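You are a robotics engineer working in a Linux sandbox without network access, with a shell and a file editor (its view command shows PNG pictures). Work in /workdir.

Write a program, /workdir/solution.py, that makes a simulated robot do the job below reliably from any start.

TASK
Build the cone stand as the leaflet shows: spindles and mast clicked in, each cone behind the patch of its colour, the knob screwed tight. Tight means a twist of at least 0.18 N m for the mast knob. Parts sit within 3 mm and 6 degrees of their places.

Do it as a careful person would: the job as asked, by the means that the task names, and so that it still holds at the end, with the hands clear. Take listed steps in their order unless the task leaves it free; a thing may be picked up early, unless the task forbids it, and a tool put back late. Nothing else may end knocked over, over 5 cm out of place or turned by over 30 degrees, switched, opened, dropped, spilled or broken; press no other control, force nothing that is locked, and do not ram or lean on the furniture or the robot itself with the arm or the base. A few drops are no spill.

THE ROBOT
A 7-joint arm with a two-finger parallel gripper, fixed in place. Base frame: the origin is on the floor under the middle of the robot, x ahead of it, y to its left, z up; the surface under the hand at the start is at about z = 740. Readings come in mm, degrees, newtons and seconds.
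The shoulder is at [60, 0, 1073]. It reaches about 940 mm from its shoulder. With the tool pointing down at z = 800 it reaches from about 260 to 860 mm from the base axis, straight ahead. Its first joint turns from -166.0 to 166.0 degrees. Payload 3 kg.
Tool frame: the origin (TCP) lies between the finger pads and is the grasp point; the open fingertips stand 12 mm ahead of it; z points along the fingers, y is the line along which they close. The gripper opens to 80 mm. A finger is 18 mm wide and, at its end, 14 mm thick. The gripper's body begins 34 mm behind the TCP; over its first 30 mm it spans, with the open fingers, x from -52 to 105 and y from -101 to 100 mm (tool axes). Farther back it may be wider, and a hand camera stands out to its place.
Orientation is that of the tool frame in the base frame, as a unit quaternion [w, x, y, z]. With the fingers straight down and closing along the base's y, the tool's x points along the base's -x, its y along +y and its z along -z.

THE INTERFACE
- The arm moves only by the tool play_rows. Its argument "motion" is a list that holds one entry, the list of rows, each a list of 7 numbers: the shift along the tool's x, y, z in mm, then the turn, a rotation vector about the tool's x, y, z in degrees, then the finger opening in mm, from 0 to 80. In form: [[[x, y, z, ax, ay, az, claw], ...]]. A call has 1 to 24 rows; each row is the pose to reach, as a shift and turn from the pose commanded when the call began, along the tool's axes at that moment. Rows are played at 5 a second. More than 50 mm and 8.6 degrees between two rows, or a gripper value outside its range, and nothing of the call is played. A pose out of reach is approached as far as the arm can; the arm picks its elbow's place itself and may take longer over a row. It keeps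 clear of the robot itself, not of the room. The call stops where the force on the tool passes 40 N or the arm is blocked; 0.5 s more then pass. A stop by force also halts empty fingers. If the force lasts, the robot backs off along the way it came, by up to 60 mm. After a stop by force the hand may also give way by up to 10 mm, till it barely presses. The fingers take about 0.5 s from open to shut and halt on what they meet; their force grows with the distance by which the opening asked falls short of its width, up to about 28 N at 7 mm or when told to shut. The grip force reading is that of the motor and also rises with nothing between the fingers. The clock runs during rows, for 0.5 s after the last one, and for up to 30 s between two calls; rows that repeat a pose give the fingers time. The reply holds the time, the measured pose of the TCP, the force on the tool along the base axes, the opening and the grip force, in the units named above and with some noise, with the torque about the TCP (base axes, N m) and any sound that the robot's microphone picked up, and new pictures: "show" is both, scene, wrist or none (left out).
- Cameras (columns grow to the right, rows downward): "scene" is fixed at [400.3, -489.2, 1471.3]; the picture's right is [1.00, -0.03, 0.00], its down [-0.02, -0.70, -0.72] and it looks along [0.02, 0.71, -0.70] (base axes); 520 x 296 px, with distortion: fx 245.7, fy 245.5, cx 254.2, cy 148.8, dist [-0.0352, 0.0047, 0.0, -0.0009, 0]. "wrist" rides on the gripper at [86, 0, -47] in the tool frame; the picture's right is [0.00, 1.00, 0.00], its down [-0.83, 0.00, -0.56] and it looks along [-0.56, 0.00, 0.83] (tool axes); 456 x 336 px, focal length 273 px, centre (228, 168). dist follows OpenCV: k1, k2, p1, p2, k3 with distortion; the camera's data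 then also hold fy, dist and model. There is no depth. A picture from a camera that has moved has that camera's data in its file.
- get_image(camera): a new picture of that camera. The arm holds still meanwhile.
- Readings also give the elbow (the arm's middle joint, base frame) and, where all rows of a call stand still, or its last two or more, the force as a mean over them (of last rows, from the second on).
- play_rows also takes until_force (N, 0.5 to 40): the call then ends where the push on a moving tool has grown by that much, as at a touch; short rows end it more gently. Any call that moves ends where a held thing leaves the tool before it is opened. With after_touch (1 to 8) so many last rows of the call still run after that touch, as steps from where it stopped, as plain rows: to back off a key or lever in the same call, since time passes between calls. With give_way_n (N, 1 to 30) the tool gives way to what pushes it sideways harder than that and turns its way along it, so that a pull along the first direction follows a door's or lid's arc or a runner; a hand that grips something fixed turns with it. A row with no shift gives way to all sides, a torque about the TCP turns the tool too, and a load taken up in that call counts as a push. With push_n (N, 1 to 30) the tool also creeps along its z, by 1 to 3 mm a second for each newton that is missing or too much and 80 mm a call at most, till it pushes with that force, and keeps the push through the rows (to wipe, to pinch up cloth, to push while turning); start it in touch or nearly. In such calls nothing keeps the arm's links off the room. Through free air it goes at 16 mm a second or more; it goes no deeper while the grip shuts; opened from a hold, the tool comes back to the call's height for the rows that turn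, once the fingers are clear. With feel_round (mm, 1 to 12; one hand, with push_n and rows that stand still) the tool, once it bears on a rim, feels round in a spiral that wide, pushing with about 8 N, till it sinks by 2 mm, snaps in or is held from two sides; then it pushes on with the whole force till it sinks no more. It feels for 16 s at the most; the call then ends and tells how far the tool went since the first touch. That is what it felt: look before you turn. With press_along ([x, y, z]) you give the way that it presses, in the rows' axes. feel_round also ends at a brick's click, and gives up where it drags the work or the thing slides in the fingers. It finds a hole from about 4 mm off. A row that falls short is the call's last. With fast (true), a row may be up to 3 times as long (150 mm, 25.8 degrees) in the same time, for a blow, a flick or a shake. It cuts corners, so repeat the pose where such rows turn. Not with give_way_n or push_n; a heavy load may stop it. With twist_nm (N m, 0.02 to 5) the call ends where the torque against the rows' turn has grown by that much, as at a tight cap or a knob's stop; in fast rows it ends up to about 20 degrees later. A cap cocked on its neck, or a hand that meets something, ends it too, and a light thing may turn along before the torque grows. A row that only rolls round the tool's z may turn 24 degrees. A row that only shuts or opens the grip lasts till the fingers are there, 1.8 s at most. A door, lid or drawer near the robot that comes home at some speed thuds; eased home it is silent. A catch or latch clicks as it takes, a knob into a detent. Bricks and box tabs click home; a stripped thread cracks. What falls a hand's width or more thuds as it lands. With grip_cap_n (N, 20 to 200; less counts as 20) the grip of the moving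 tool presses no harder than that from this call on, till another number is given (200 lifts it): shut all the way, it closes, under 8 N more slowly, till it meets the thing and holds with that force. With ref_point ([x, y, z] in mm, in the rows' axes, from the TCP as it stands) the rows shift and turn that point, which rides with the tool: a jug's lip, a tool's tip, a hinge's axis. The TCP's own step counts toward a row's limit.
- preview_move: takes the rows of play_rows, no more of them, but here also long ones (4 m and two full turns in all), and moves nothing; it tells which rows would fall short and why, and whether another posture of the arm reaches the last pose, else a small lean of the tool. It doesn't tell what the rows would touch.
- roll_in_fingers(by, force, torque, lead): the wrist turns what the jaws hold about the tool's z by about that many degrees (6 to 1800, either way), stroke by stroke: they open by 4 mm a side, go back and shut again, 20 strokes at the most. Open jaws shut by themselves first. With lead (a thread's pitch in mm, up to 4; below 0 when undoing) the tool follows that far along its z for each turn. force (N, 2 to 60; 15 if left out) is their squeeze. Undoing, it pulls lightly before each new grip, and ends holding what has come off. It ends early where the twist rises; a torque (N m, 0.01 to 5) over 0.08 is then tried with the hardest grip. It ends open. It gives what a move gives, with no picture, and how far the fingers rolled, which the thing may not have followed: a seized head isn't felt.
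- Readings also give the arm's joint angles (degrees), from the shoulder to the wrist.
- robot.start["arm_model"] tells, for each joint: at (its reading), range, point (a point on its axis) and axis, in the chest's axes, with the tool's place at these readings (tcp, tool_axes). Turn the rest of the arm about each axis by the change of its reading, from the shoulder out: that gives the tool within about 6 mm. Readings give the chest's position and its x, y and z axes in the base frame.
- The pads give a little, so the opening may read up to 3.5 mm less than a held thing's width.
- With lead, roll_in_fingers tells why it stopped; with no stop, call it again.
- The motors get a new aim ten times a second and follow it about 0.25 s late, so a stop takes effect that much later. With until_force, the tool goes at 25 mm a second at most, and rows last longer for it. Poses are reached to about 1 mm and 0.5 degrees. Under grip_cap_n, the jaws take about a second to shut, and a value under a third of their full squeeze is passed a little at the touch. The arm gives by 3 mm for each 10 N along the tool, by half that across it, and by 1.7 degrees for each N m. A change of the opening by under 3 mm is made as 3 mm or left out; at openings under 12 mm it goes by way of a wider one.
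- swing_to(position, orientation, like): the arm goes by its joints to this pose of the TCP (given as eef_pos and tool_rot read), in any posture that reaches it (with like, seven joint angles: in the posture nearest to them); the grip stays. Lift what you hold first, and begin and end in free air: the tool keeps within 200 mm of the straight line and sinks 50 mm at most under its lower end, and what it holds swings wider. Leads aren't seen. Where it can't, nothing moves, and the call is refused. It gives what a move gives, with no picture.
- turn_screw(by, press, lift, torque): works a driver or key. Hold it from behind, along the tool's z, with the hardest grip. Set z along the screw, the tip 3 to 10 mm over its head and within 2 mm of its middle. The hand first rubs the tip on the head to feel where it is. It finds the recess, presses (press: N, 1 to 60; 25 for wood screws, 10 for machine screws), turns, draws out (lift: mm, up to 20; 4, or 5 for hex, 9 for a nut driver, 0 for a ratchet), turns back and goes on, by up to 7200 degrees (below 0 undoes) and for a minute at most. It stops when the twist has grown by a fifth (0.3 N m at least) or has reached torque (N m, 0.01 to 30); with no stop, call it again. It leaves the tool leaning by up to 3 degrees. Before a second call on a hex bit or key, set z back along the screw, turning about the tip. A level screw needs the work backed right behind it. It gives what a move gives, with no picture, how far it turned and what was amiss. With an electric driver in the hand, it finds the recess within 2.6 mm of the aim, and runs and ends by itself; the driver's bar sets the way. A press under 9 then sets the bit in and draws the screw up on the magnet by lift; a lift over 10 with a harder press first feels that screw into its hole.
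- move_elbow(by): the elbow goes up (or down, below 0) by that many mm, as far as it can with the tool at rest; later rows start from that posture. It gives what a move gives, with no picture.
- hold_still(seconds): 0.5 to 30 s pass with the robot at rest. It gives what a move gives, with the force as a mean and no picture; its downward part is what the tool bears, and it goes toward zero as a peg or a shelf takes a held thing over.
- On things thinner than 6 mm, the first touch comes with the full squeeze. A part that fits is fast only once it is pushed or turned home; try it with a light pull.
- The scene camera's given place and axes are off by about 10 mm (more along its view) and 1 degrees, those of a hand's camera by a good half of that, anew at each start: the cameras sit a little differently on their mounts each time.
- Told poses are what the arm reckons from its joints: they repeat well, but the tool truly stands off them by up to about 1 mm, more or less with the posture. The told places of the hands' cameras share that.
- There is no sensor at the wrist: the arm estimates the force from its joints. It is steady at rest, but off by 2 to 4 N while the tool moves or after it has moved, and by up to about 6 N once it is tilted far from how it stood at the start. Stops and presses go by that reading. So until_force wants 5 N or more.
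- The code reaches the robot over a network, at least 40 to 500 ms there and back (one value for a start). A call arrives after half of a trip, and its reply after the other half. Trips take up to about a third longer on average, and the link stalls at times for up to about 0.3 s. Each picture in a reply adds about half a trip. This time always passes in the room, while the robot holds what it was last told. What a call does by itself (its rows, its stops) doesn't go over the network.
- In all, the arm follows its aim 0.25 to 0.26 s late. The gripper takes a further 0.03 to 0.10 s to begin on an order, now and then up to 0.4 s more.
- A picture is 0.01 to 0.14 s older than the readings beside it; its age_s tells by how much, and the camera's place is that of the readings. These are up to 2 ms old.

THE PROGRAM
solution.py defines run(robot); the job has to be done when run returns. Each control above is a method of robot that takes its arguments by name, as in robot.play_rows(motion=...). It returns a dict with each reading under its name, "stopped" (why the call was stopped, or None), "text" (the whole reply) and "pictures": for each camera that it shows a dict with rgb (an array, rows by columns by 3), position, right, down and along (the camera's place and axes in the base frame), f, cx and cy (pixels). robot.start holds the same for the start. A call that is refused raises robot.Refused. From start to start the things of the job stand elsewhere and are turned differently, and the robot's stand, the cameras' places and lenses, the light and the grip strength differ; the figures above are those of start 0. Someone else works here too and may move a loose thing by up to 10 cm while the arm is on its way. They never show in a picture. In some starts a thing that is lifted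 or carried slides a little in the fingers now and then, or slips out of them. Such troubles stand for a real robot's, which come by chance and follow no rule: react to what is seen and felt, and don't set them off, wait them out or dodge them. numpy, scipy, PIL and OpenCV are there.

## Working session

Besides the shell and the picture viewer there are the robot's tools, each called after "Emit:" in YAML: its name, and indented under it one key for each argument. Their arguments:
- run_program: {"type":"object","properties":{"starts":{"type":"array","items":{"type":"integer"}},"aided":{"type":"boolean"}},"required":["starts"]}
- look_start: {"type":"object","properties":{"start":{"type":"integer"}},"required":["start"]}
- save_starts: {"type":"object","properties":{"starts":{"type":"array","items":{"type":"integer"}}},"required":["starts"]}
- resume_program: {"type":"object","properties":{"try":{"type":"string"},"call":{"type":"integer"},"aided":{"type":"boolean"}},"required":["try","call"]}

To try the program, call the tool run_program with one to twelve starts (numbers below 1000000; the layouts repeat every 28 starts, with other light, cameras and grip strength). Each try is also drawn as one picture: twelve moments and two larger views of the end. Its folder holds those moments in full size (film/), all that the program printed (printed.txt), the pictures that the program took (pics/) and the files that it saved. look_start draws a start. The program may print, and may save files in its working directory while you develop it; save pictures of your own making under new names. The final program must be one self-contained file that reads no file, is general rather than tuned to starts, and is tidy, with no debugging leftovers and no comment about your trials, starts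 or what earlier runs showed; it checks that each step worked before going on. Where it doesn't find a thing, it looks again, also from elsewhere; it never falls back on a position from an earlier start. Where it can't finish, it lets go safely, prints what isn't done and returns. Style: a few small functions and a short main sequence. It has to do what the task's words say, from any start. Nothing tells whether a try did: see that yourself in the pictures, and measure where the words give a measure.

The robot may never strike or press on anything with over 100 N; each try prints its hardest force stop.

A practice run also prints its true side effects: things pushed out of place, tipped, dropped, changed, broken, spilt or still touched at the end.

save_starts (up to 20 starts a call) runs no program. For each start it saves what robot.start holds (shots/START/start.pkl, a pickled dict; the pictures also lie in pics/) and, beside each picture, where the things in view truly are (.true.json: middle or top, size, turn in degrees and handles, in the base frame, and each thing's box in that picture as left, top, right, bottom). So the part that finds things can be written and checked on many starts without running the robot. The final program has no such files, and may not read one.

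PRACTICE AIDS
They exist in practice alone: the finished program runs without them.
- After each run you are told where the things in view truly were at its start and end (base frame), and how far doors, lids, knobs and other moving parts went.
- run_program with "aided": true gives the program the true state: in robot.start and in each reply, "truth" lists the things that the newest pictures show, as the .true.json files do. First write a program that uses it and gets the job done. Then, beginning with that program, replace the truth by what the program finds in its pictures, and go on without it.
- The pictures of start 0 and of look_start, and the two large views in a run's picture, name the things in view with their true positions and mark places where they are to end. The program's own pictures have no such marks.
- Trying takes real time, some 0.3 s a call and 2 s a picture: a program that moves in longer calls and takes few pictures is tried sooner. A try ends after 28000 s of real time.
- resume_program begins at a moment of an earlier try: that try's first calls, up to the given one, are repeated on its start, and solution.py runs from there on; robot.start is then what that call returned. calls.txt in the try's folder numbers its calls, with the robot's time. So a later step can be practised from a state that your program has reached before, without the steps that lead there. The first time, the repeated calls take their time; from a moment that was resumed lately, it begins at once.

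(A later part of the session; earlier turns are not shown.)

View /workdir/v/a.png

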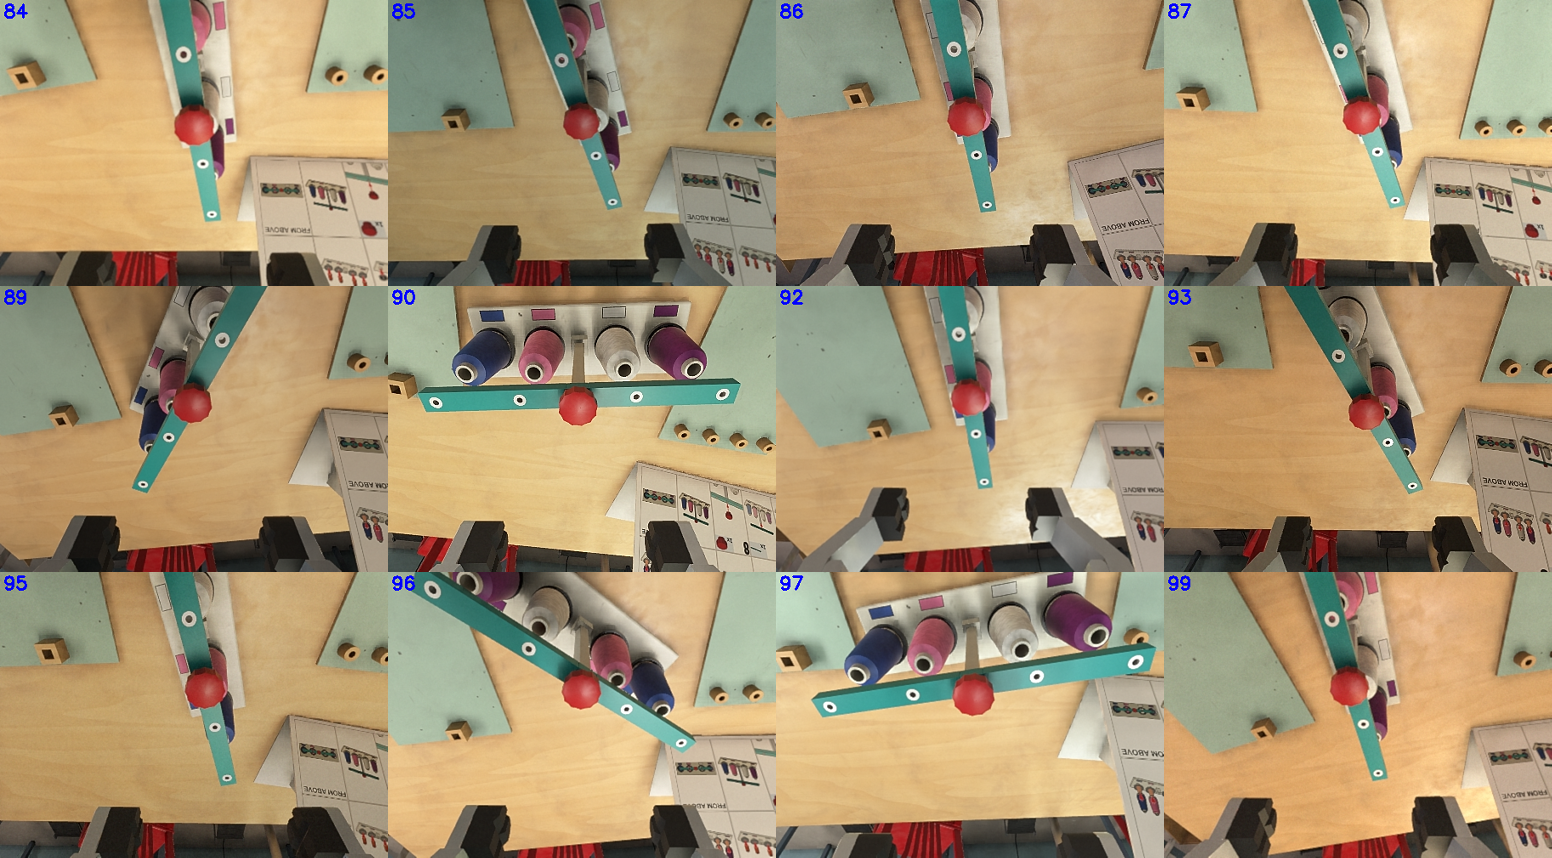

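Emit:
run_program:
  starts: [116,119,122,126,128,129,130,131,132,134,137,139]
  aided: true

```text
start 116: the program ran to its end; ended at 1342 s after 635 calls; force stops 0; side effects: none; picture: runs/029_start116/film.png
truly, at the start (base frame, mm): cone stand base middle [661.0, 321.0, 760.0], turned 57.0 degrees; cone dish middle [339.0, 448.0, 752.0], turned -51.0 degrees; cone holder middle [379.0, 533.0, 765.0], turned 115.0 degrees; overlock cone middle [843.0, 176.0, 798.0], turned -38.0 degrees; cone dish middle [460.0, 313.0, 752.0], turned -7.0 degrees; cone holder middle [550.0, 350.0, 752.0], turned 47.0 degrees; overlock cone middle [782.0, 97.0, 798.0], turned -38.0 degrees; cone dish middle [446.0, 513.0, 752.0], turned 141.0 degrees; cone holder middle [567.0, 419.0, 765.0], turned 134.0 degrees; overlock cone middle [914.0, 120.0, 798.0], turned -38.0 degrees; cone dish middle [469.0, 603.0, 752.0], turned 118.0 degrees; cone holder middle [547.0, 535.0, 765.0], turned -180.0 degrees; overlock cone middle [852.0, 41.0, 798.0], turned -38.0 degrees; thread guide bar middle [939.0, 30.0, 754.0], turned 52.0 degrees; spindle middle [517.0, 636.0, 788.0], turned -45.0 degrees; spindle middle [557.0, 596.0, 788.0], turned -45.0 degrees
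truly, at the end (base frame, mm): cone stand base middle [661.0, 321.0, 760.0], turned 57.0 degrees; cone dish middle [635.0, 281.0, 774.0], turned -88.0 degrees; overlock cone middle [597.0, 221.0, 823.0], turned -29.0 degrees; cone dish middle [724.0, 420.0, 774.0], turned -19.0 degrees; overlock cone middle [636.0, 281.0, 823.0], turned -23.0 degrees; cone dish middle [687.0, 361.0, 774.0], turned 110.0 degrees; overlock cone middle [687.0, 361.0, 823.0], turned -72.0 degrees; cone dish middle [597.0, 221.0, 774.0], turned 100.0 degrees; cone holder middle [687.0, 362.0, 790.0], turned 162.0 degrees; overlock cone middle [725.0, 420.0, 823.0], turned 2.0 degrees; thread guide bar middle [661.0, 321.0, 925.0], turned 58.0 degrees; square mast middle [661.0, 321.0, 846.0], turned -122.0 degrees; mast knob middle [661.0, 321.0, 942.0], turned -31.0 degrees; spindle board middle [488.0, 488.0, 755.0], turned -45.0 degrees; cone board middle [868.0, 86.0, 758.0], turned -38.0 degrees
The cone stand is built.

start 119: the program ran to its end; ended at 1334 s after 653 calls; force stops 0; side effects: none; picture: runs/029_start119/film.png
truly, at the start (base frame, mm): cone stand base middle [775.0, 323.0, 760.0], turned 34.0 degrees; cone dish middle [305.0, 540.0, 752.0], turned 124.0 degrees; cone holder middle [495.0, 348.0, 757.0], turned 161.0 degrees; overlock cone middle [845.0, 196.0, 798.0], turned -12.0 degrees; cone dish middle [407.0, 414.0, 752.0], turned -45.0 degrees; cone holder middle [475.0, 586.0, 765.0], turned -45.0 degrees; overlock cone middle [788.0, 124.0, 798.0], turned -45.0 degrees; cone dish middle [397.0, 581.0, 752.0], turned -140.0 degrees; cone holder middle [426.0, 641.0, 765.0], turned -88.0 degrees; overlock cone middle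 [923.0, 131.0, 798.0], turned -45.0 degrees; cone dish middle [511.0, 449.0, 752.0], turned 128.0 degrees; cone holder middle [561.0, 525.0, 765.0], turned -35.0 degrees; overlock cone middle [852.0, 60.0, 798.0], turned -45.0 degrees; thread guide bar middle [937.0, 39.0, 754.0], turned 45.0 degrees; spindle middle [481.0, 671.0, 788.0], turned -45.0 degrees; spindle middle [521.0, 632.0, 788.0], turned -45.0 degrees
truly, at the end (base frame, mm): cone stand base middle [761.0, 315.0, 760.0], turned 33.0 degrees; cone dish middle [663.0, 250.0, 774.0], turned 24.0 degrees; overlock cone middle [662.0, 251.0, 823.0], turned 8.0 degrees; cone dish middle [801.0, 342.0, 774.0], turned -104.0 degrees; overlock cone middle [721.0, 288.0, 823.0], turned -44.0 degrees; cone dish middle [721.0, 289.0, 774.0], turned -129.0 degrees; overlock cone middle [800.0, 341.0, 823.0], turned -53.0 degrees; overlock cone middle [860.0, 380.0, 823.0], turned -86.0 degrees; thread guide bar middle [761.0, 315.0, 925.0], turned 33.0 degrees; square mast middle [761.0, 315.0, 846.0], turned -146.0 degrees; mast knob middle [761.0, 315.0, 942.0], turned -54.0 degrees; cone board middle [873.0, 103.0, 758.0], turned -45.0 degrees
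The cone stand is built.

start 122: the program ran to its end; ended at 1219 s after 564 calls; force stops 0; side effects: none; picture: runs/029_start122/film.png
truly, at the start (base frame, mm): cone stand base middle [688.0, 163.0, 760.0], turned 47.0 degrees; cone dish middle [224.0, 354.0, 752.0], turned 13.0 degrees; cone holder middle [354.0, 501.0, 765.0], turned 160.0 degrees; overlock cone middle [773.0, 62.0, 798.0], turned -40.0 degrees; cone dish middle [387.0, 235.0, 752.0], turned -10.0 degrees; cone holder middle [414.0, 463.0, 765.0], turned 93.0 degrees; overlock cone middle [708.0, -14.0, 798.0], turned -40.0 degrees; cone dish middle [318.0, 413.0, 752.0], turned 22.0 degrees; cone holder middle [351.0, 324.0, 765.0], turned 33.0 degrees; overlock cone middle [841.0, 4.0, 798.0], turned -40.0 degrees; cone dish middle [462.0, 296.0, 752.0], turned -71.0 degrees; cone holder middle [403.0, 347.0, 765.0], turned -16.0 degrees; overlock cone middle [777.0, -72.0, 798.0], turned -40.0 degrees; thread guide bar middle [863.0, -86.0, 754.0], turned 50.0 degrees; spindle middle [412.0, 525.0, 788.0], turned -43.0 degrees; spindle middle [453.0, 487.0, 788.0], turned -43.0 degrees
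truly, at the end (base frame, mm): cone stand base middle [688.0, 163.0, 760.0], turned 47.0 degrees; cone dish middle [608.0, 76.0, 774.0], turned -53.0 degrees; overlock cone middle [608.0, 75.0, 823.0], turned -17.0 degrees; cone dish middle [720.0, 198.0, 774.0], turned -27.0 degrees; overlock cone middle [655.0, 127.0, 823.0], turned -19.0 degrees; cone dish middle [656.0, 127.0, 774.0], turned -22.0 degrees; overlock cone middle [721.0, 198.0, 823.0], turned -61.0 degrees; cone dish middle [768.0, 250.0, 774.0], turned -139.0 degrees; overlock cone middle [768.0, 250.0, 823.0], turned -23.0 degrees; thread guide bar middle [688.0, 163.0, 925.0], turned 47.0 degrees; square mast middle [688.0, 163.0, 846.0], turned -43.0 degrees; mast knob middle [688.0, 163.0, 942.0], turned -38.0 degrees; cone board middle [794.0, -28.0, 758.0], turned -40.0 degrees
The cone stand is built.

start 126: the program ran to its end; ended at 1385 s after 590 calls; force stops 0; side effects: none; picture: runs/029_start126/film.png
truly, at the start (base frame, mm): cone stand base middle [739.0, 266.0, 760.0], turned 30.0 degrees; cone dish middle [318.0, 392.0, 752.0], turned 52.0 degrees; cone holder middle [341.0, 493.0, 765.0], turned -87.0 degrees; overlock cone middle [861.0, 124.0, 798.0], turned -47.0 degrees; cone dish middle [379.0, 338.0, 752.0], turned 38.0 degrees; cone holder middle [515.0, 368.0, 765.0], turned 65.0 degrees; overlock cone middle [815.0, 63.0, 798.0], turned -157.0 degrees; cone dish middle [456.0, 538.0, 752.0], turned -71.0 degrees; cone holder middle [535.0, 421.0, 765.0], turned -142.0 degrees; overlock cone middle [923.0, 58.0, 798.0], turned -47.0 degrees; cone dish middle [469.0, 405.0, 752.0], turned -45.0 degrees; cone holder middle [623.0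, 420.0, 752.0], turned 73.0 degrees; overlock cone middle [867.0, -2.0, 798.0], turned 169.0 degrees; thread guide bar middle [935.0, -34.0, 754.0], turned 43.0 degrees; spindle middle [482.0, 600.0, 788.0], turned -45.0 degrees; spindle middle [521.0, 561.0, 788.0], turned -45.0 degrees
truly, at the end (base frame, mm): cone stand base middle [739.0, 266.0, 760.0], turned 30.0 degrees; cone dish middle [637.0, 207.0, 774.0], turned 9.0 degrees; overlock cone middle [635.0, 207.0, 823.0], turned -32.0 degrees; cone dish middle [780.0, 290.0, 774.0], turned 23.0 degrees; overlock cone middle [696.0, 242.0, 823.0], turned -148.0 degrees; cone dish middle [697.0, 242.0, 774.0], turned -91.0 degrees; overlock cone middle [782.0, 291.0, 823.0], turned -7.0 degrees; cone dish middle [841.0, 325.0, 774.0], turned -17.0 degrees; overlock cone middle [842.0, 326.0, 823.0], turned 157.0 degrees; thread guide bar middle [739.0, 266.0, 925.0], turned 31.0 degrees; square mast middle [739.0, 266.0, 846.0], turned 31.0 degrees; mast knob middle [739.0, 266.0, 942.0], turned 111.0 degrees; cone board middle [873.0, 31.0, 758.0], turned -47.0 degrees
The cone stand is built.

start 128: the program ran to its end; ended at 3634 s after 1651 calls; force stops 2, the hardest at 81 N; side effects: none; picture: runs/029_start128/film.png
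truly, at the start (base frame, mm): cone stand base middle [515.0, 266.0, 760.0], turned 62.0 degrees; cone dish middle [172.0, 377.0, 752.0], turned 37.0 degrees; cone holder middle [392.0, 482.0, 765.0], turned 62.0 degrees; overlock cone middle [718.0, 124.0, 798.0], turned -45.0 degrees; cone dish middle [305.0, 312.0, 752.0], turned 156.0 degrees; cone holder middle [334.0, 515.0, 765.0], turned -45.0 degrees; overlock cone middle [647.0, 53.0, 798.0], turned -45.0 degrees; cone dish middle [264.0, 469.0, 752.0], turned -45.0 degrees; cone holder middle [444.0, 385.0, 752.0], turned -129.0 degrees; overlock cone middle [781.0, 60.0, 798.0], turned -45.0 degrees; cone dish middle [330.0, 417.0, 752.0], turned -9.0 degrees; cone holder middle [388.0, 321.0, 752.0], turned -140.0 degrees; overlock cone middle [711.0, -10.0, 798.0], turned -45.0 degrees; thread guide bar middle [841.0, 33.0, 754.0], turned -133.0 degrees; spindle middle [380.0, 561.0, 788.0], turned -45.0 degrees; spindle middle [419.0, 521.0, 788.0], turned -45.0 degrees
truly, at the end (base frame, mm): cone stand base middle [514.0, 272.0, 760.0], turned 61.0 degrees; cone dish middle [457.0, 169.0, 774.0], turned -8.0 degrees; cone holder middle [538.0, 313.0, 790.0], turned 41.0 degrees; overlock cone middle [718.0, 124.0, 798.0], turned -45.0 degrees; cone dish middle [538.0, 313.0, 774.0], turned 168.0 degrees; cone holder middle [491.0, 230.0, 790.0], turned -76.0 degrees; overlock cone middle [647.0, 53.0, 798.0], turned -45.0 degrees; cone dish middle [491.0, 230.0, 774.0], turned -25.0 degrees; cone holder middle [572.0, 374.0, 790.0], turned -96.0 degrees; overlock cone middle [781.0, 60.0, 798.0], turned -45.0 degrees; cone dish middle [572.0, 374.0, 774.0], turned -29.0 degrees; cone holder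 middle [455.0, 169.0, 790.0], turned 37.0 degrees; overlock cone middle [711.0, -10.0, 798.0], turned -45.0 degrees; thread guide bar middle [841.0, 33.0, 754.0], turned -133.0 degrees; square mast middle [801.0, 144.0, 840.0], turned -45.0 degrees; mast knob middle [628.0, -55.0, 758.0], turned -2.0 degrees
Stopped: too many setbacks. Not done: 1 x holder, 4 x cone, 1 x mast, 1 x guide bar, 1 x knob.

start 129: the program ran to its end; ended at 1412 s after 603 calls; force stops 0; side effects: none; picture: runs/029_start129/film.png
truly, at the start (base frame, mm): cone stand base middle [728.0, 316.0, 760.0], turned 66.0 degrees; cone dish middle [340.0, 408.0, 752.0], turned -42.0 degrees; cone holder middle [442.0, 558.0, 765.0], turned -66.0 degrees; overlock cone middle [859.0, 129.0, 798.0], turned -50.0 degrees; cone dish middle [410.0, 301.0, 752.0], turned -105.0 degrees; cone holder middle [488.0, 520.0, 765.0], turned -44.0 degrees; overlock cone middle [782.0, 65.0, 798.0], turned -50.0 degrees; cone dish middle [368.0, 506.0, 752.0], turned -115.0 degrees; cone holder middle [513.0, 320.0, 752.0], turned 62.0 degrees; overlock cone middle [920.0, 70.0, 798.0], turned 136.0 degrees; cone dish middle [438.0, 448.0, 752.0], turned -133.0 degrees; cone holder middle [550.0, 447.0, 765.0], turned -42.0 degrees; overlock cone middle [840.0, -4.0, 798.0], turned -50.0 degrees; thread guide bar middle [923.0, -33.0, 754.0], turned 40.0 degrees; spindle middle [469.0, 608.0, 788.0], turned -42.0 degrees; spindle middle [510.0, 570.0, 788.0], turned -42.0 degrees
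truly, at the end (base frame, mm): cone stand base middle [728.0, 316.0, 760.0], turned 66.0 degrees; cone dish middle [707.0, 272.0, 774.0], turned -76.0 degrees; overlock cone middle [679.0, 208.0, 823.0], turned -48.0 degrees; cone dish middle [747.0, 360.0, 774.0], turned -144.0 degrees; overlock cone middle [708.0, 271.0, 823.0], turned -34.0 degrees; cone dish middle [679.0, 208.0, 774.0], turned -105.0 degrees; overlock cone middle [747.0, 361.0, 823.0], turned 105.0 degrees; cone dish middle [776.0, 424.0, 774.0], turned -171.0 degrees; overlock cone middle [774.0, 424.0, 823.0], turned -69.0 degrees; thread guide bar middle [728.0, 316.0, 925.0], turned 66.0 degrees; square mast middle [728.0, 316.0, 846.0], turned -114.0 degrees; mast knob middle [728.0, 316.0, 942.0], turned -13.0 degrees; cone board middle [865.0, 36.0, 758.0], turned -50.0 degrees; spindle board middle [447.0, 459.0, 755.0], turned -42.0 degrees
The cone stand is built.

start 130: the program ran to its end; ended at 1402 s after 661 calls; force stops 0; side effects: none; picture: runs/029_start130/film.png
truly, at the start (base frame, mm): cone stand base middle [704.0, 267.0, 760.0], turned -128.0 degrees; cone dish middle [258.0, 389.0, 752.0], turned 126.0 degrees; cone holder middle [401.0, 514.0, 765.0], turned -94.0 degrees; overlock cone middle [795.0, 103.0, 798.0], turned -22.0 degrees; cone dish middle [377.0, 288.0, 752.0], turned 27.0 degrees; cone holder middle [296.0, 450.0, 765.0], turned -122.0 degrees; overlock cone middle [729.0, 47.0, 798.0], turned -50.0 degrees; cone dish middle [352.0, 427.0, 752.0], turned -39.0 degrees; cone holder middle [527.0, 351.0, 752.0], turned -140.0 degrees; overlock cone middle [855.0, 41.0, 798.0], turned 97.0 degrees; cone dish middle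 [421.0, 370.0, 752.0], turned -39.0 degrees; cone holder middle [453.0, 316.0, 765.0], turned -43.0 degrees; overlock cone middle [788.0, -22.0, 798.0], turned -50.0 degrees; thread guide bar middle [870.0, -50.0, 754.0], turned 40.0 degrees; spindle middle [415.0, 566.0, 788.0], turned -39.0 degrees; spindle middle [458.0, 530.0, 788.0], turned -39.0 degrees
truly, at the end (base frame, mm): cone stand base middle [704.0, 267.0, 760.0], turned -128.0 degrees; cone dish middle [631.0, 174.0, 774.0], turned 87.0 degrees; cone holder middle [734.0, 305.0, 790.0], turned -95.0 degrees; overlock cone middle [779.0, 360.0, 823.0], turned 25.0 degrees; cone dish middle [734.0, 305.0, 774.0], turned 66.0 degrees; overlock cone middle [735.0, 304.0, 823.0], turned -30.0 degrees; cone dish middle [675.0, 230.0, 774.0], turned -100.0 degrees; overlock cone middle [676.0, 229.0, 823.0], turned -77.0 degrees; cone dish middle [777.0, 360.0, 774.0], turned 12.0 degrees; overlock cone middle [631.0, 174.0, 823.0], turned -25.0 degrees; thread guide bar middle [704.0, 267.0, 925.0], turned 52.0 degrees; square mast middle [704.0, 267.0, 846.0], turned -38.0 degrees; mast knob middle [704.0, 267.0, 942.0], turned -49.0 degrees; cone board middle [812.0, 18.0, 758.0], turned -50.0 degrees
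The cone stand is built.

start 131: the program ran to its end; ended at 1207 s after 594 calls; force stops 0; side effects: none; picture: runs/029_start131/film.png
truly, at the start (base frame, mm): cone stand base middle [610.0, 109.0, 760.0], turned -119.0 degrees; cone dish middle [264.0, 322.0, 752.0], turned 15.0 degrees; cone holder middle [514.0, 375.0, 765.0], turned -167.0 degrees; overlock cone middle [807.0, 27.0, 798.0], turned -38.0 degrees; cone dish middle [356.0, 206.0, 752.0], turned 30.0 degrees; cone holder middle [485.0, 177.0, 757.0], turned 64.0 degrees; overlock cone middle [746.0, -53.0, 798.0], turned -38.0 degrees; cone dish middle [395.0, 365.0, 752.0], turned 43.0 degrees; cone holder middle [513.0, 291.0, 765.0], turned 58.0 degrees; overlock cone middle [878.0, -28.0, 798.0], turned -38.0 degrees; cone dish middle [433.0, 299.0, 752.0], turned -45.0 degrees; cone holder middle [541.0, 332.0, 765.0], turned 34.0 degrees; overlock cone middle [817.0, -108.0, 798.0], turned -38.0 degrees; thread guide bar middle [904.0, -118.0, 754.0], turned 52.0 degrees; spindle middle [446.0, 494.0, 788.0], turned -45.0 degrees; square mast middle [887.0, 57.0, 840.0], turned -38.0 degrees
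truly, at the end (base frame, mm): cone stand base middle [610.0, 109.0, 760.0], turned -119.0 degrees; cone dish middle [554.0, 5.0, 774.0], turned -39.0 degrees; overlock cone middle [667.0, 212.0, 823.0], turned -17.0 degrees; cone dish middle [633.0, 151.0, 774.0], turned 10.0 degrees; overlock cone middle [634.0, 151.0, 823.0], turned -21.0 degrees; cone dish middle [587.0, 67.0, 774.0], turned 30.0 degrees; overlock cone middle [586.0, 66.0, 823.0], turned -41.0 degrees; cone dish middle [667.0, 213.0, 774.0], turned -99.0 degrees; overlock cone middle [553.0, 5.0, 823.0], turned -23.0 degrees; thread guide bar middle [610.0, 109.0, 925.0], turned 61.0 degrees; square mast middle [610.0, 109.0, 846.0], turned 61.0 degrees; mast knob middle [610.0, 109.0, 942.0], turned 80.0 degrees; cone board middle [832.0, -63.0, 758.0], turned -38.0 degrees; spindle board middle [417.0, 346.0, 755.0], turned -45.0 degrees
The cone stand is built.

start 132: the program ran to its end; ended at 1205 s after 555 calls; force stops 0; side effects: none; picture: runs/029_start132/film.png
truly, at the start (base frame, mm): cone stand base middle [592.0, 268.0, 760.0], turned 35.0 degrees; cone dish middle [181.0, 465.0, 752.0], turned 126.0 degrees; cone holder middle [245.0, 541.0, 765.0], turned -124.0 degrees; overlock cone middle [724.0, 154.0, 798.0], turned -40.0 degrees; cone dish middle [307.0, 613.0, 752.0], turned -141.0 degrees; cone holder middle [379.0, 571.0, 765.0], turned 169.0 degrees; overlock cone middle [659.0, 77.0, 798.0], turned -40.0 degrees; cone dish middle [291.0, 485.0, 752.0], turned -118.0 degrees; cone holder middle [482.0, 474.0, 765.0], turned -129.0 degrees; overlock cone middle [792.0, 95.0, 798.0], turned -40.0 degrees; cone dish middle [363.0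, 441.0, 752.0], turned -45.0 degrees; cone holder middle [417.0, 358.0, 752.0], turned 38.0 degrees; overlock cone middle [728.0, 19.0, 798.0], turned -40.0 degrees; thread guide bar middle [814.0, 5.0, 754.0], turned 50.0 degrees; spindle middle [375.0, 636.0, 788.0], turned -45.0 degrees; spindle middle [415.0, 596.0, 788.0], turned -45.0 degrees
truly, at the end (base frame, mm): cone stand base middle [592.0, 268.0, 760.0], turned 35.0 degrees; cone dish middle [553.0, 240.0, 774.0], turned 98.0 degrees; overlock cone middle [495.0, 200.0, 823.0], turned -18.0 degrees; cone dish middle [496.0, 200.0, 774.0], turned 133.0 degrees; overlock cone middle [553.0, 240.0, 823.0], turned -29.0 degrees; cone dish middle [632.0, 295.0, 774.0], turned -126.0 degrees; overlock cone middle [631.0, 296.0, 823.0], turned -31.0 degrees; cone dish middle [689.0, 335.0, 774.0], turned -100.0 degrees; overlock cone middle [689.0, 335.0, 823.0], turned -14.0 degrees; thread guide bar middle [592.0, 268.0, 925.0], turned 35.0 degrees; square mast middle [592.0, 268.0, 846.0], turned -55.0 degrees; mast knob middle [592.0, 268.0, 942.0], turned -46.0 degrees; cone board middle [745.0, 63.0, 758.0], turned -40.0 degrees
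The cone stand is built.

start 134: the program ran to its end; ended at 1430 s after 678 calls; force stops 0; side effects: none; picture: runs/029_start134/film.png
truly, at the start (base frame, mm): cone stand base middle [763.0, 292.0, 760.0], turned 45.0 degrees; cone dish middle [297.0, 496.0, 752.0], turned 9.0 degrees; cone holder middle [373.0, 593.0, 765.0], turned -106.0 degrees; overlock cone middle [832.0, 206.0, 798.0], turned -132.0 degrees; cone dish middle [389.0, 436.0, 752.0], turned -50.0 degrees; cone holder middle [409.0, 539.0, 765.0], turned -74.0 degrees; overlock cone middle [779.0, 136.0, 798.0], turned -49.0 degrees; cone dish middle [453.0, 492.0, 752.0], turned -145.0 degrees; cone holder middle [507.0, 559.0, 765.0], turned -50.0 degrees; overlock cone middle [914.0, 134.0, 798.0], turned -49.0 degrees; cone dish middle [501.0, 345.0, 744.0], turned 158.0 degrees; cone holder middle [430.0, 611.0, 765.0], turned 100.0 degrees; overlock cone middle [838.0, 68.0, 798.0], turned -49.0 degrees; thread guide bar middle [921.0, 41.0, 754.0], turned 41.0 degrees; square mast middle [939.0, 215.0, 840.0], turned -49.0 degrees; mast knob middle [753.0, 54.0, 758.0], turned -49.0 degrees
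truly, at the end (base frame, mm): cone stand base middle [762.0, 292.0, 760.0], turned 45.0 degrees; cone dish middle [679.0, 209.0, 774.0], turned 9.0 degrees; overlock cone middle [679.0, 207.0, 823.0], turned 158.0 degrees; cone dish middle [728.0, 258.0, 774.0], turned -159.0 degrees; overlock cone middle [729.0, 258.0, 823.0], turned -41.0 degrees; cone dish middle [796.0, 326.0, 774.0], turned -117.0 degrees; overlock cone middle [797.0, 326.0, 823.0], turned -43.0 degrees; overlock cone middle [845.0, 377.0, 823.0], turned -61.0 degrees; thread guide bar middle [762.0, 292.0, 925.0], turned 45.0 degrees; square mast middle [762.0, 292.0, 846.0], turned -135.0 degrees; mast knob middle [762.0, 292.0, 942.0], turned -45.0 degrees; cone board middle [862.0, 109.0, 758.0], turned -49.0 degrees
The cone stand is built.

start 137: the program ran to its end; ended at 1333 s after 630 calls; force stops 0; side effects: none; picture: runs/029_start137/film.png
truly, at the start (base frame, mm): cone stand base middle [740.0, 273.0, 760.0], turned 34.0 degrees; cone dish middle [276.0, 365.0, 752.0], turned 133.0 degrees; cone holder middle [477.0, 253.0, 757.0], turned -2.0 degrees; overlock cone middle [796.0, 105.0, 798.0], turned -43.0 degrees; cone dish middle [341.0, 284.0, 752.0], turned -153.0 degrees; cone holder middle [399.0, 532.0, 765.0], turned 129.0 degrees; overlock cone middle [740.0, 28.0, 798.0], turned 115.0 degrees; cone dish middle [354.0, 462.0, 752.0], turned 162.0 degrees; cone holder middle [479.0, 440.0, 765.0], turned -45.0 degrees; overlock cone middle [861.0, 43.0, 798.0], turned -43.0 degrees; cone dish middle [413.0, 335.0, 752.0], turned 166.0 degrees; cone holder middle [519.0, 400.0, 765.0], turned -45.0 degrees; overlock cone middle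 [792.0, -29.0, 798.0], turned -43.0 degrees; thread guide bar middle [878.0, -48.0, 754.0], turned 47.0 degrees; spindle middle [446.0, 565.0, 788.0], turned -45.0 degrees; spindle middle [486.0, 525.0, 788.0], turned -45.0 degrees
truly, at the end (base frame, mm): cone stand base middle [740.0, 273.0, 760.0], turned 34.0 degrees; cone dish middle [642.0, 207.0, 774.0], turned 100.0 degrees; overlock cone middle [642.0, 207.0, 823.0], turned -18.0 degrees; cone dish middle [780.0, 300.0, 774.0], turned 174.0 degrees; overlock cone middle [701.0, 246.0, 823.0], turned 136.0 degrees; cone dish middle [700.0, 246.0, 774.0], turned 150.0 degrees; overlock cone middle [779.0, 300.0, 823.0], turned -65.0 degrees; overlock cone middle [839.0, 340.0, 823.0], turned -110.0 degrees; thread guide bar middle [740.0, 273.0, 925.0], turned 34.0 degrees; square mast middle [740.0, 273.0, 846.0], turned -56.0 degrees; mast knob middle [740.0, 273.0, 942.0], turned -50.0 degrees; cone board middle [812.0, 14.0, 758.0], turned -43.0 degrees
The cone stand is built.

start 139: the program ran to its end; ended at 1442 s after 596 calls; force stops 0; side effects: none; picture: runs/029_start139/film.png
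truly, at the start (base frame, mm): cone stand base middle [632.0, 156.0, 760.0], turned -63.0 degrees; cone dish middle [343.0, 336.0, 752.0], turned -45.0 degrees; cone holder middle [388.0, 467.0, 765.0], turned 34.0 degrees; overlock cone middle [857.0, 55.0, 798.0], turned -47.0 degrees; cone dish middle [292.0, 398.0, 750.0], turned -141.0 degrees; cone holder middle [576.0, 380.0, 765.0], turned -52.0 degrees; overlock cone middle [785.0, -13.0, 798.0], turned -47.0 degrees; cone dish middle [405.0, 398.0, 752.0], turned -45.0 degrees; cone holder middle [486.0, 375.0, 765.0], turned -85.0 degrees; overlock cone middle [919.0, -10.0, 798.0], turned -47.0 degrees; cone dish middle [438.0, 265.0, 752.0], turned 8.0 degrees; cone holder middle [508.0, 305.0, 765.0], turned -63.0 degrees; overlock cone middle [846.0, -79.0, 798.0], turned -47.0 degrees; thread guide bar middle [931.0, -102.0, 754.0], turned 43.0 degrees; spindle middle [482.0, 530.0, 788.0], turned -45.0 degrees; spindle middle [521.0, 490.0, 788.0], turned -45.0 degrees
truly, at the end (base frame, mm): cone stand base middle [632.0, 156.0, 760.0], turned -63.0 degrees; cone dish middle [654.0, 113.0, 774.0], turned -78.0 degrees; overlock cone middle [577.0, 261.0, 823.0], turned -75.0 degrees; cone dish middle [577.0, 260.0, 774.0], turned 146.0 degrees; overlock cone middle [610.0, 198.0, 823.0], turned -8.0 degrees; cone dish middle [610.0, 198.0, 774.0], turned -70.0 degrees; overlock cone middle [655.0, 114.0, 823.0], turned -114.0 degrees; cone dish middle [687.0, 51.0, 774.0], turned -33.0 degrees; overlock cone middle [686.0, 49.0, 823.0], turned -19.0 degrees; thread guide bar middle [632.0, 156.0, 925.0], turned 118.0 degrees; square mast middle [632.0, 156.0, 846.0], turned -62.0 degrees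; mast knob middle [632.0, 156.0, 942.0], turned 115.0 degrees; spindle board middle [453.0, 382.0, 755.0], turned -45.0 degrees; cone board middle [869.0, -37.0, 758.0], turned -47.0 degrees
The cone stand is built.
```

```bash
cd /workdir; cat evq.sh; grep -n "HOLDER" runs/029_start128/ev.txt | head -3; awk '/HOLDER/{f=1} f' runs/029_start128/ev.txt | grep -v "confirm base" | cut -c1-190 | head -90
```

```text
#!/bin/bash
# evq.sh run_start [width]: compact story of the drops
python3 - "$@" <<'P'
import sys,re
w=int(sys.argv[2]) if len(sys.argv)>2 else 130; last=None; seen={}; out=[]; on=False
for l in open(f'runs/{sys.argv[1]}/ev.txt'):
    l=re.sub(r' +',' ',l.strip()); l=re.sub(r'MISSING.*','MISSING',l); l=l.replace('Setback: ','').replace('stopped in row','row')
    l=re.sub(r' s\d+/\d+| q3=\S+| t=\S+','',l)
    if re.search(r'##|left the|FORCED|find |close |T[0-9]{2,}>|>[0-9]{2,} c|in False|peck|feel_round|push (20|30)|passed its|blocked',l) and not re.search(r'DISH.* T1?[0-9]>0|is built',l):
        key=re.sub(r'[-\d.#]+','',l)
        if 'MISSING' in l or 'can be brought' in l or 'does not get' in l:
            seen[key]=seen.get(key,0)+1
            if seen[key]>2: continue
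        print(l[:w])
P
136:[442] HOLDER t=992.2 at[444.6 385.3 752.9] T96>0 c15.3 lean26/70 r545/-83>628/-49 s490/469 d45 tw0 q3=18.7
145:[484] HOLDER t=1080.8 at[392.3 482.7 766.1] T0>0 c1.5 lean0/0 r586/40>569/44 s507/484 d18 tw0 q3=-3.6
152:[509] HOLDER t=1137.2 at[334.3 515.4 766.1] T0>0 c1.5 lean0/0 r584/44>488/50 s504/403 d18 tw0 q3=-14.4
[442] HOLDER t=992.2 at[444.6 385.3 752.9] T96>0 c15.3 lean26/70 r545/-83>628/-49 s490/469 d45 tw0 q3=18.7
[447]   confirm holder #72 q0.77 [-0.3 -0.2 -0. ] [0.  0.  0.2] true[-0.4 -0.1 -0.8] T95
[451]   hand #73 q0.51/0.59 n24 [ 0.  0.  0. -0. -0. -0.] gap 25.4 true[-0.4 -0.2 -0.8] T95
[451]   gap 25.4
[464]   hand #74 q0.58/0.61 n24 [ 0.  0.  0. -0. -0. -0.] gap 25.4 true[ 0.6 -0.1 -0.7] T2
[469]   in True [-0.8  0.4 44.8] [2.8, 2.5, 3.0]
[473]   elbow [116.2, 79.9, -72.1, 128.6, -1.5, 0.9, 95.4] [114.4, 75.2, -74.3, 127.1, -29.5, 2.4, 117.8]
[478]   elbow [75.5, 23.5, -44.5, 103.8, 18.8, 60.5, 47.9] [67.4, 20.9, -35.0, 104.1, 13.8, 59.5, 51.0]
[484]   shows_seated holder #79 q0.77 [0.3 0.1 0.8] [ 0.6 -0.3 -0. ] true[-1.1 -0.7 -1.8] T0
[484] HOLDER t=1080.8 at[392.3 482.7 766.1] T0>0 c1.5 lean0/0 r586/40>569/44 s507/484 d18 tw0 q3=-3.6
[487]   confirm holder #80 q0.83 [ 0.1 -0.2 -0. ] [-0.  0.  0.] true[-0.4 -0.5 -1.1] T0
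[494]   gap 24.1
[501]   hand #81 q0.80/0.80 n1 [ 0. -0.  0.  0.  0.  0.] gap 24.1 true[-0.2 -0.2 -0.9] T0
[506]   in True [ 0.   0.3 18.9] [1.9, -0.6, 1.4]
[509]   shows_seated holder #82 q0.58 [-0.4 -0.2  0.6] [-0.2  0.2 -0. ] true[ 0.2  0.3 -1.6] T0
[509] HOLDER t=1137.2 at[334.3 515.4 766.1] T0>0 c1.5 lean0/0 r584/44>488/50 s504/403 d18 tw0 q3=-14.4
[512]   confirm holder #83 q0.84 [-0.1 -0.3 -0. ] [ 0.  0. -0.] true[-0.2 -0.1 -1.1] T0
[516]   gap 24.8
[523]   hand #84 q0.82/0.82 n1 [ 0. -0.  0. -0.  0. -0.] gap 24.8 true[ 0.2 -0.6 -1.2] T0
[528]   in True [ 0.2 -0.3 17.9] [2.2, -1.1, -0.1]
[531]   shows_seated holder #85 q0.65 [-0.5 -0.3  1. ] [ 0.  -0.1  0. ] true[-0.3  0.3 -2. ] T0
[531] HOLDER t=1187.5 at[386.8 321.8 752.9] T96>0 c14.1 lean26/70 r458/-93>431/71 s394/353 d45 tw0 q3=-17.9
[536]   confirm holder #86 q0.78 [-0.1  0.2 -0. ] [ 0.  -0.   0.4] true[-0.7 -0.  -0.9] T95
[544]   hand #87 q0.60/0.66 n24 [0. 0. 0. 0. 0. 0.] gap 25.4 true[ 0.3 -0.2 -0.5] T95
[544]   gap 25.4
[558]   hand #88 q0.62/0.62 n24 [0. 0. 0. 0. 0. 0.] gap 25.4 true[-0.5  1.1 -0.1] T1
[563]     stopped in row 7: touch; the commanded pose now lies on the   [462.0, 157.0, 858.0] F [4.3, 0.0, -0.2] gap 25.4
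[564]     stopped in row 10: the force on the tool passed its limit at  [461.4, 154.6, 801.6] F [1.2, -4.1, -2.3] gap 24.8
[565]     stopped in row 1: the force on the tool passed its limit at   [456.6, 153.8, 801.8] F [2.8, 1.8, 0.8] gap 22.4
[565]   push 8 {'feel_round': 3} [ -5.4  -3.2 -56.2] F after [2.8, 1.8, 0.8] clicked False
[565]   in True [-4.7 -7.9  3.1] [2.8, 1.8, 0.8]
[568]   shows_seated holder #89 q0.21 [ 0.4 -0.  -0.6] [0.3 0.  0. ] true[-6.6  6.3 -0.6] T0
[577]   shows_seated holder #93 q0.32 [0.1 0.7 0.8] [-0. -0.  0.] true[-6.3  5.6 -2. ] T0
[577] ## Setback: the holder is not where it was.
[589]   find holder #97 [] MISSING [([538.0, 313.0, 790.0], 0), ([491.0, 230.0, 790.0], 0), ([572.0, 374.0, 790.0], 0), ([455.0, 169.0, 790.0], 0)]
[628]   find holder #109 [] MISSING [([538.0, 313.0, 790.0], 0), ([491.0, 230.0, 790.0], 0), ([572.0, 374.0, 790.0], 0), ([455.0, 169.0, 790.0], 0)]
[664]   find holder #121 [] MISSING [([538.0, 313.0, 790.0], 0), ([491.0, 230.0, 790.0], 0), ([572.0, 374.0, 790.0], 0), ([455.0, 169.0, 790.0], 0)]
[664] ## Setback: the next part is not to be had.
[680]   find holder #125 [] MISSING [([538.0, 313.0, 790.0], 0), ([491.0, 230.0, 790.0], 0), ([572.0, 374.0, 790.0], 0), ([455.0, 169.0, 790.0], 0)]
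[681]   elbow [40.5, -17.2, -63.0, 136.7, -19.4, 52.9, -165.3] [31.0, -13.3, -54.0, 136.9, -13.8, 51.7, -169.6]
[686]   elbow [25.2, 30.0, -39.7, 96.6, 30.8, 35.2, -198.7] [17.6, 27.3, -30.4, 97.2, 22.8, 33.3, -194.1]
[718]   find holder #137 ['[-114.   854.4  754.5] T114 ']  
[729]   close holder #141 q0.15 [-117.   860.   753.3] T117
[729]   find holder #141 [] MISSING [([538.0, 313.0, 790.0], 0), ([491.0, 230.0, 790.0], 0), ([572.0, 374.0, 790.0], 0), ([455.0, 169.0, 790.0], 0)]
[761]   find holder #153 [] MISSING [([538.0, 313.0, 790.0], 0), ([491.0, 230.0, 790.0], 0), ([572.0, 374.0, 790.0], 0), ([455.0, 169.0, 790.0], 0)]
[761] ## Setback: the next part is not to be had.
[774]   find holder #157 [] MISSING [([538.0, 313.0, 790.0], 0), ([491.0, 230.0, 790.0], 0), ([572.0, 374.0, 790.0], 0), ([455.0, 169.0, 790.0], 0)]
[780]   elbow [19.2, 27.6, -32.1, 97.3, 24.0, 33.3, -194.4] [9.5, 25.3, -20.8, 97.8, 14.9, 31.9, -189.0]
[809]   find holder #169 [] MISSING [([538.0, 313.0, 790.0], 0), ([491.0, 230.0, 790.0], 0), ([572.0, 374.0, 790.0], 0), ([455.0, 169.0, 790.0], 0)]
[847]   find holder #181 [] MISSING [([538.0, 313.0, 790.0], 0), ([491.0, 230.0, 790.0], 0), ([572.0, 374.0, 790.0], 0), ([455.0, 169.0, 790.0], 0)]
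[847] ## Setback: the next part is not to be had.
[850]   elbow [19.7, -9.2, -41.3, 118.6, -5.5, 80.4, 4.4] [19.7, -9.1, -41.3, 118.5, -5.5, 80.4, 4.4]
[862]   elbow [30.6, -13.2, -53.5, 137.0, -13.8, 51.9, -89.6] [7.1, -9.1, -30.5, 137.2, -6.3, 50.9, -95.2]
[864]   find holder #185 [] MISSING [([538.0, 313.0, 790.0], 0), ([491.0, 230.0, 790.0], 0), ([572.0, 374.0, 790.0], 0), ([455.0, 169.0, 790.0], 0)]
[898]   find holder #197 [] MISSING [([538.0, 313.0, 790.0], 0), ([491.0, 230.0, 790.0], 0), ([572.0, 374.0, 790.0], 0), ([455.0, 169.0, 790.0], 0)]
[934]   find holder #209 [] MISSING [([538.0, 313.0, 790.0], 0), ([491.0, 230.0, 790.0], 0), ([572.0, 374.0, 790.0], 0), ([455.0, 169.0, 790.0], 0)]
[934] ## Setback: the next part is not to be had.
[947]   elbow [34.9, -15.1, -57.7, 137.1, -15.9, 52.1, -87.9] [19.8, -11.0, -43.1, 137.4, -9.4, 51.1, -92.7]
[949]   find holder #213 [] MISSING [([538.0, 313.0, 790.0], 0), ([491.0, 230.0, 790.0], 0), ([572.0, 374.0, 790.0], 0), ([455.0, 169.0, 790.0], 0)]
[955]   elbow [23.1, 29.0, -36.9, 97.0, 28.6, 34.1, -197.6] [16.6, 26.9, -29.0, 97.5, 22.0, 32.7, -193.7]
[986]   find holder #225 [] MISSING [([538.0, 313.0, 790.0], 0), ([491.0, 230.0, 790.0], 0), ([572.0, 374.0, 790.0], 0), ([455.0, 169.0, 790.0], 0)]
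[1025]   find holder #237 [] MISSING [([538.0, 313.0, 790.0], 0), ([491.0, 230.0, 790.0], 0), ([572.0, 374.0, 790.0], 0), ([455.0, 169.0, 790.0], 0)]
[1025] ## Setback: the next part is not to be had.
[1028]   elbow [24.2, -10.0, -45.5, 118.4, -6.5, 80.6, 6.1] [24.2, -10.0, -45.5, 118.4, -6.5, 80.6, 6.0]
[1039]   elbow [40.1, -17.2, -62.9, 136.8, -18.9, 52.9, -85.9] [31.0, -13.4, -54.2, 137.0, -13.5, 51.8, -90.0]
[1042]   find holder #241 [] MISSING [([538.0, 313.0, 790.0], 0), ([491.0, 230.0, 790.0], 0), ([572.0, 374.0, 790.0], 0), ([455.0, 169.0, 790.0], 0)]
[1043]   elbow [43.9, -20.1, -66.2, 136.8, -23.0, 53.5, -163.0] [8.8, -9.5, -32.5, 137.6, -6.6, 50.3, -175.3]
[1079]   find holder #253 [] MISSING [([538.0, 313.0, 790.0], 0), ([491.0, 230.0, 790.0], 0), ([572.0, 374.0, 790.0], 0), ([455.0, 169.0, 790.0], 0)]
[1115]   find holder #265 [] MISSING [([538.0, 313.0, 790.0], 0), ([491.0, 230.0, 790.0], 0), ([572.0, 374.0, 790.0], 0), ([455.0, 169.0, 790.0], 0)]
[1115] ## Setback: the next part is not to be had.
[1118]   elbow [21.7, -9.5, -43.3, 118.4, -5.9, 80.6, 5.3] [21.7, -9.4, -43.3, 118.4, -5.9, 80.6, 5.3]
[1129]   elbow [31.9, -14.2, -55.0, 137.2, -14.7, 51.9, -88.9] [12.3, -10.0, -36.0, 137.5, -7.5, 50.9, -94.3]
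[1131]   find holder #269 [] MISSING [([538.0, 313.0, 790.0], 0), ([491.0, 230.0, 790.0], 0), ([572.0, 374.0, 790.0], 0), ([455.0, 169.0, 790.0], 0)]
[1137]   elbow [18.3, 27.4, -31.2, 97.3, 23.2, 33.3, -194.1] [9.6, 25.4, -21.0, 97.7, 15.0, 32.0, -189.2]
[1168]   find holder #281 [] MISSING [([538.0, 313.0, 790.0], 0), ([491.0, 230.0, 790.0], 0), ([572.0, 374.0, 790.0], 0), ([455.0, 169.0, 790.0], 0)]
[1205]   find holder #293 [] MISSING [([538.0, 313.0, 790.0], 0), ([491.0, 230.0, 790.0], 0), ([572.0, 374.0, 790.0], 0), ([455.0, 169.0, 790.0], 0)]
[1205] ## Setback: the next part is not to be had.
[1208]   elbow [19.0, -9.3, -40.8, 118.6, -5.4, 80.4, 4.5] [19.0, -9.2, -40.8, 118.6, -5.3, 80.4, 4.5]
[1218]   elbow [29.4, -13.3, -52.5, 137.3, -13.5, 51.6, -89.7] [3.1, -9.0, -26.8, 137.5, -5.3, 50.6, -95.9]
[1220]   find holder #297 [] MISSING [([538.0, 313.0, 790.0], 0), ([491.0, 230.0, 790.0], 0), ([572.0, 374.0, 790.0], 0), ([455.0, 169.0, 790.0], 0)]
[1256]   find holder #309 [] MISSING [([538.0, 313.0, 790.0], 0), ([491.0, 230.0, 790.0], 0), ([572.0, 374.0, 790.0], 0), ([455.0, 169.0, 790.0], 0)]
[1296]   find holder #321 [] MISSING [([538.0, 313.0, 790.0], 0), ([491.0, 230.0, 790.0], 0), ([572.0, 374.0, 790.0], 0), ([455.0, 169.0, 790.0], 0)]
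[1296] ## Setback: the next part is not to be had.
[1299]   elbow [27.9, -10.4, -48.8, 118.3, -7.4, 80.8, 6.5] [27.9, -10.4, -48.8, 118.2, -7.4, 80.8, 6.5]
[1306]   elbow [30.5, -12.9, -53.4, 136.8, -13.2, 51.9, -9.7] [-1.6, -8.3, -22.1, 137.1, -4.1, 50.9, -16.6]
[1312]   find holder #325 [] MISSING [([538.0, 313.0, 790.0], 0), ([491.0, 230.0, 790.0], 0), ([572.0, 374.0, 790.0], 0), ([455.0, 169.0, 790.0], 0)]
[1346]   find holder #337 [] MISSING [([538.0, 313.0, 790.0], 0), ([491.0, 230.0, 790.0], 0), ([572.0, 374.0, 790.0], 0), ([455.0, 169.0, 790.0], 0)]
[1383]   find holder #349 [] MISSING [([538.0, 313.0, 790.0], 0), ([491.0, 230.0, 790.0], 0), ([572.0, 374.0, 790.0], 0), ([455.0, 169.0, 790.0], 0)]
[1383] ## Setback: the next part is not to be had.
[1386]   elbow [19.7, -9.1, -41.5, 118.4, -5.1, 80.5, 4.6] [19.7, -9.1, -41.6, 118.4, -5.1, 80.5, 4.6]
```

```bash
cd /workdir && for d in runs/029_*; do [ $d = runs/029_start128 ] && continue; echo "== $d $(tail -1 $d/ev.txt)"; grep -E "##|peck" $d/ev.txt | grep -v "is built" | cut -c1-120; done
```

```text
== runs/029_start116 [636] end 1341.9 53
[317] ## Setback: the holder is not where it was.
[364] ## Setback: the holder is not where it was.
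== runs/029_start119 [654] end 1333.6 51
== runs/029_start122 [565] end 1219.0 44
== runs/029_start126 [591] end 1384.3 54
== runs/029_start129 [604] end 1411.8 54
== runs/029_start130 [662] end 1401.7 112
[438] ## Setback: the cone is not where it was.
== runs/029_start131 [595] end 1207.0 46
== runs/029_start132 [556] end 1204.6 46
== runs/029_start134 [679] end 1429.7 59
[211] ## Setback: the dish is not where it was.
[363] ## Setback: the holder is not where it was.
== runs/029_start137 [631] end 1333.3 65
[100] ## Setback: the spindle is not where it was.
== runs/029_start139 [597] end 1441.3 52
```

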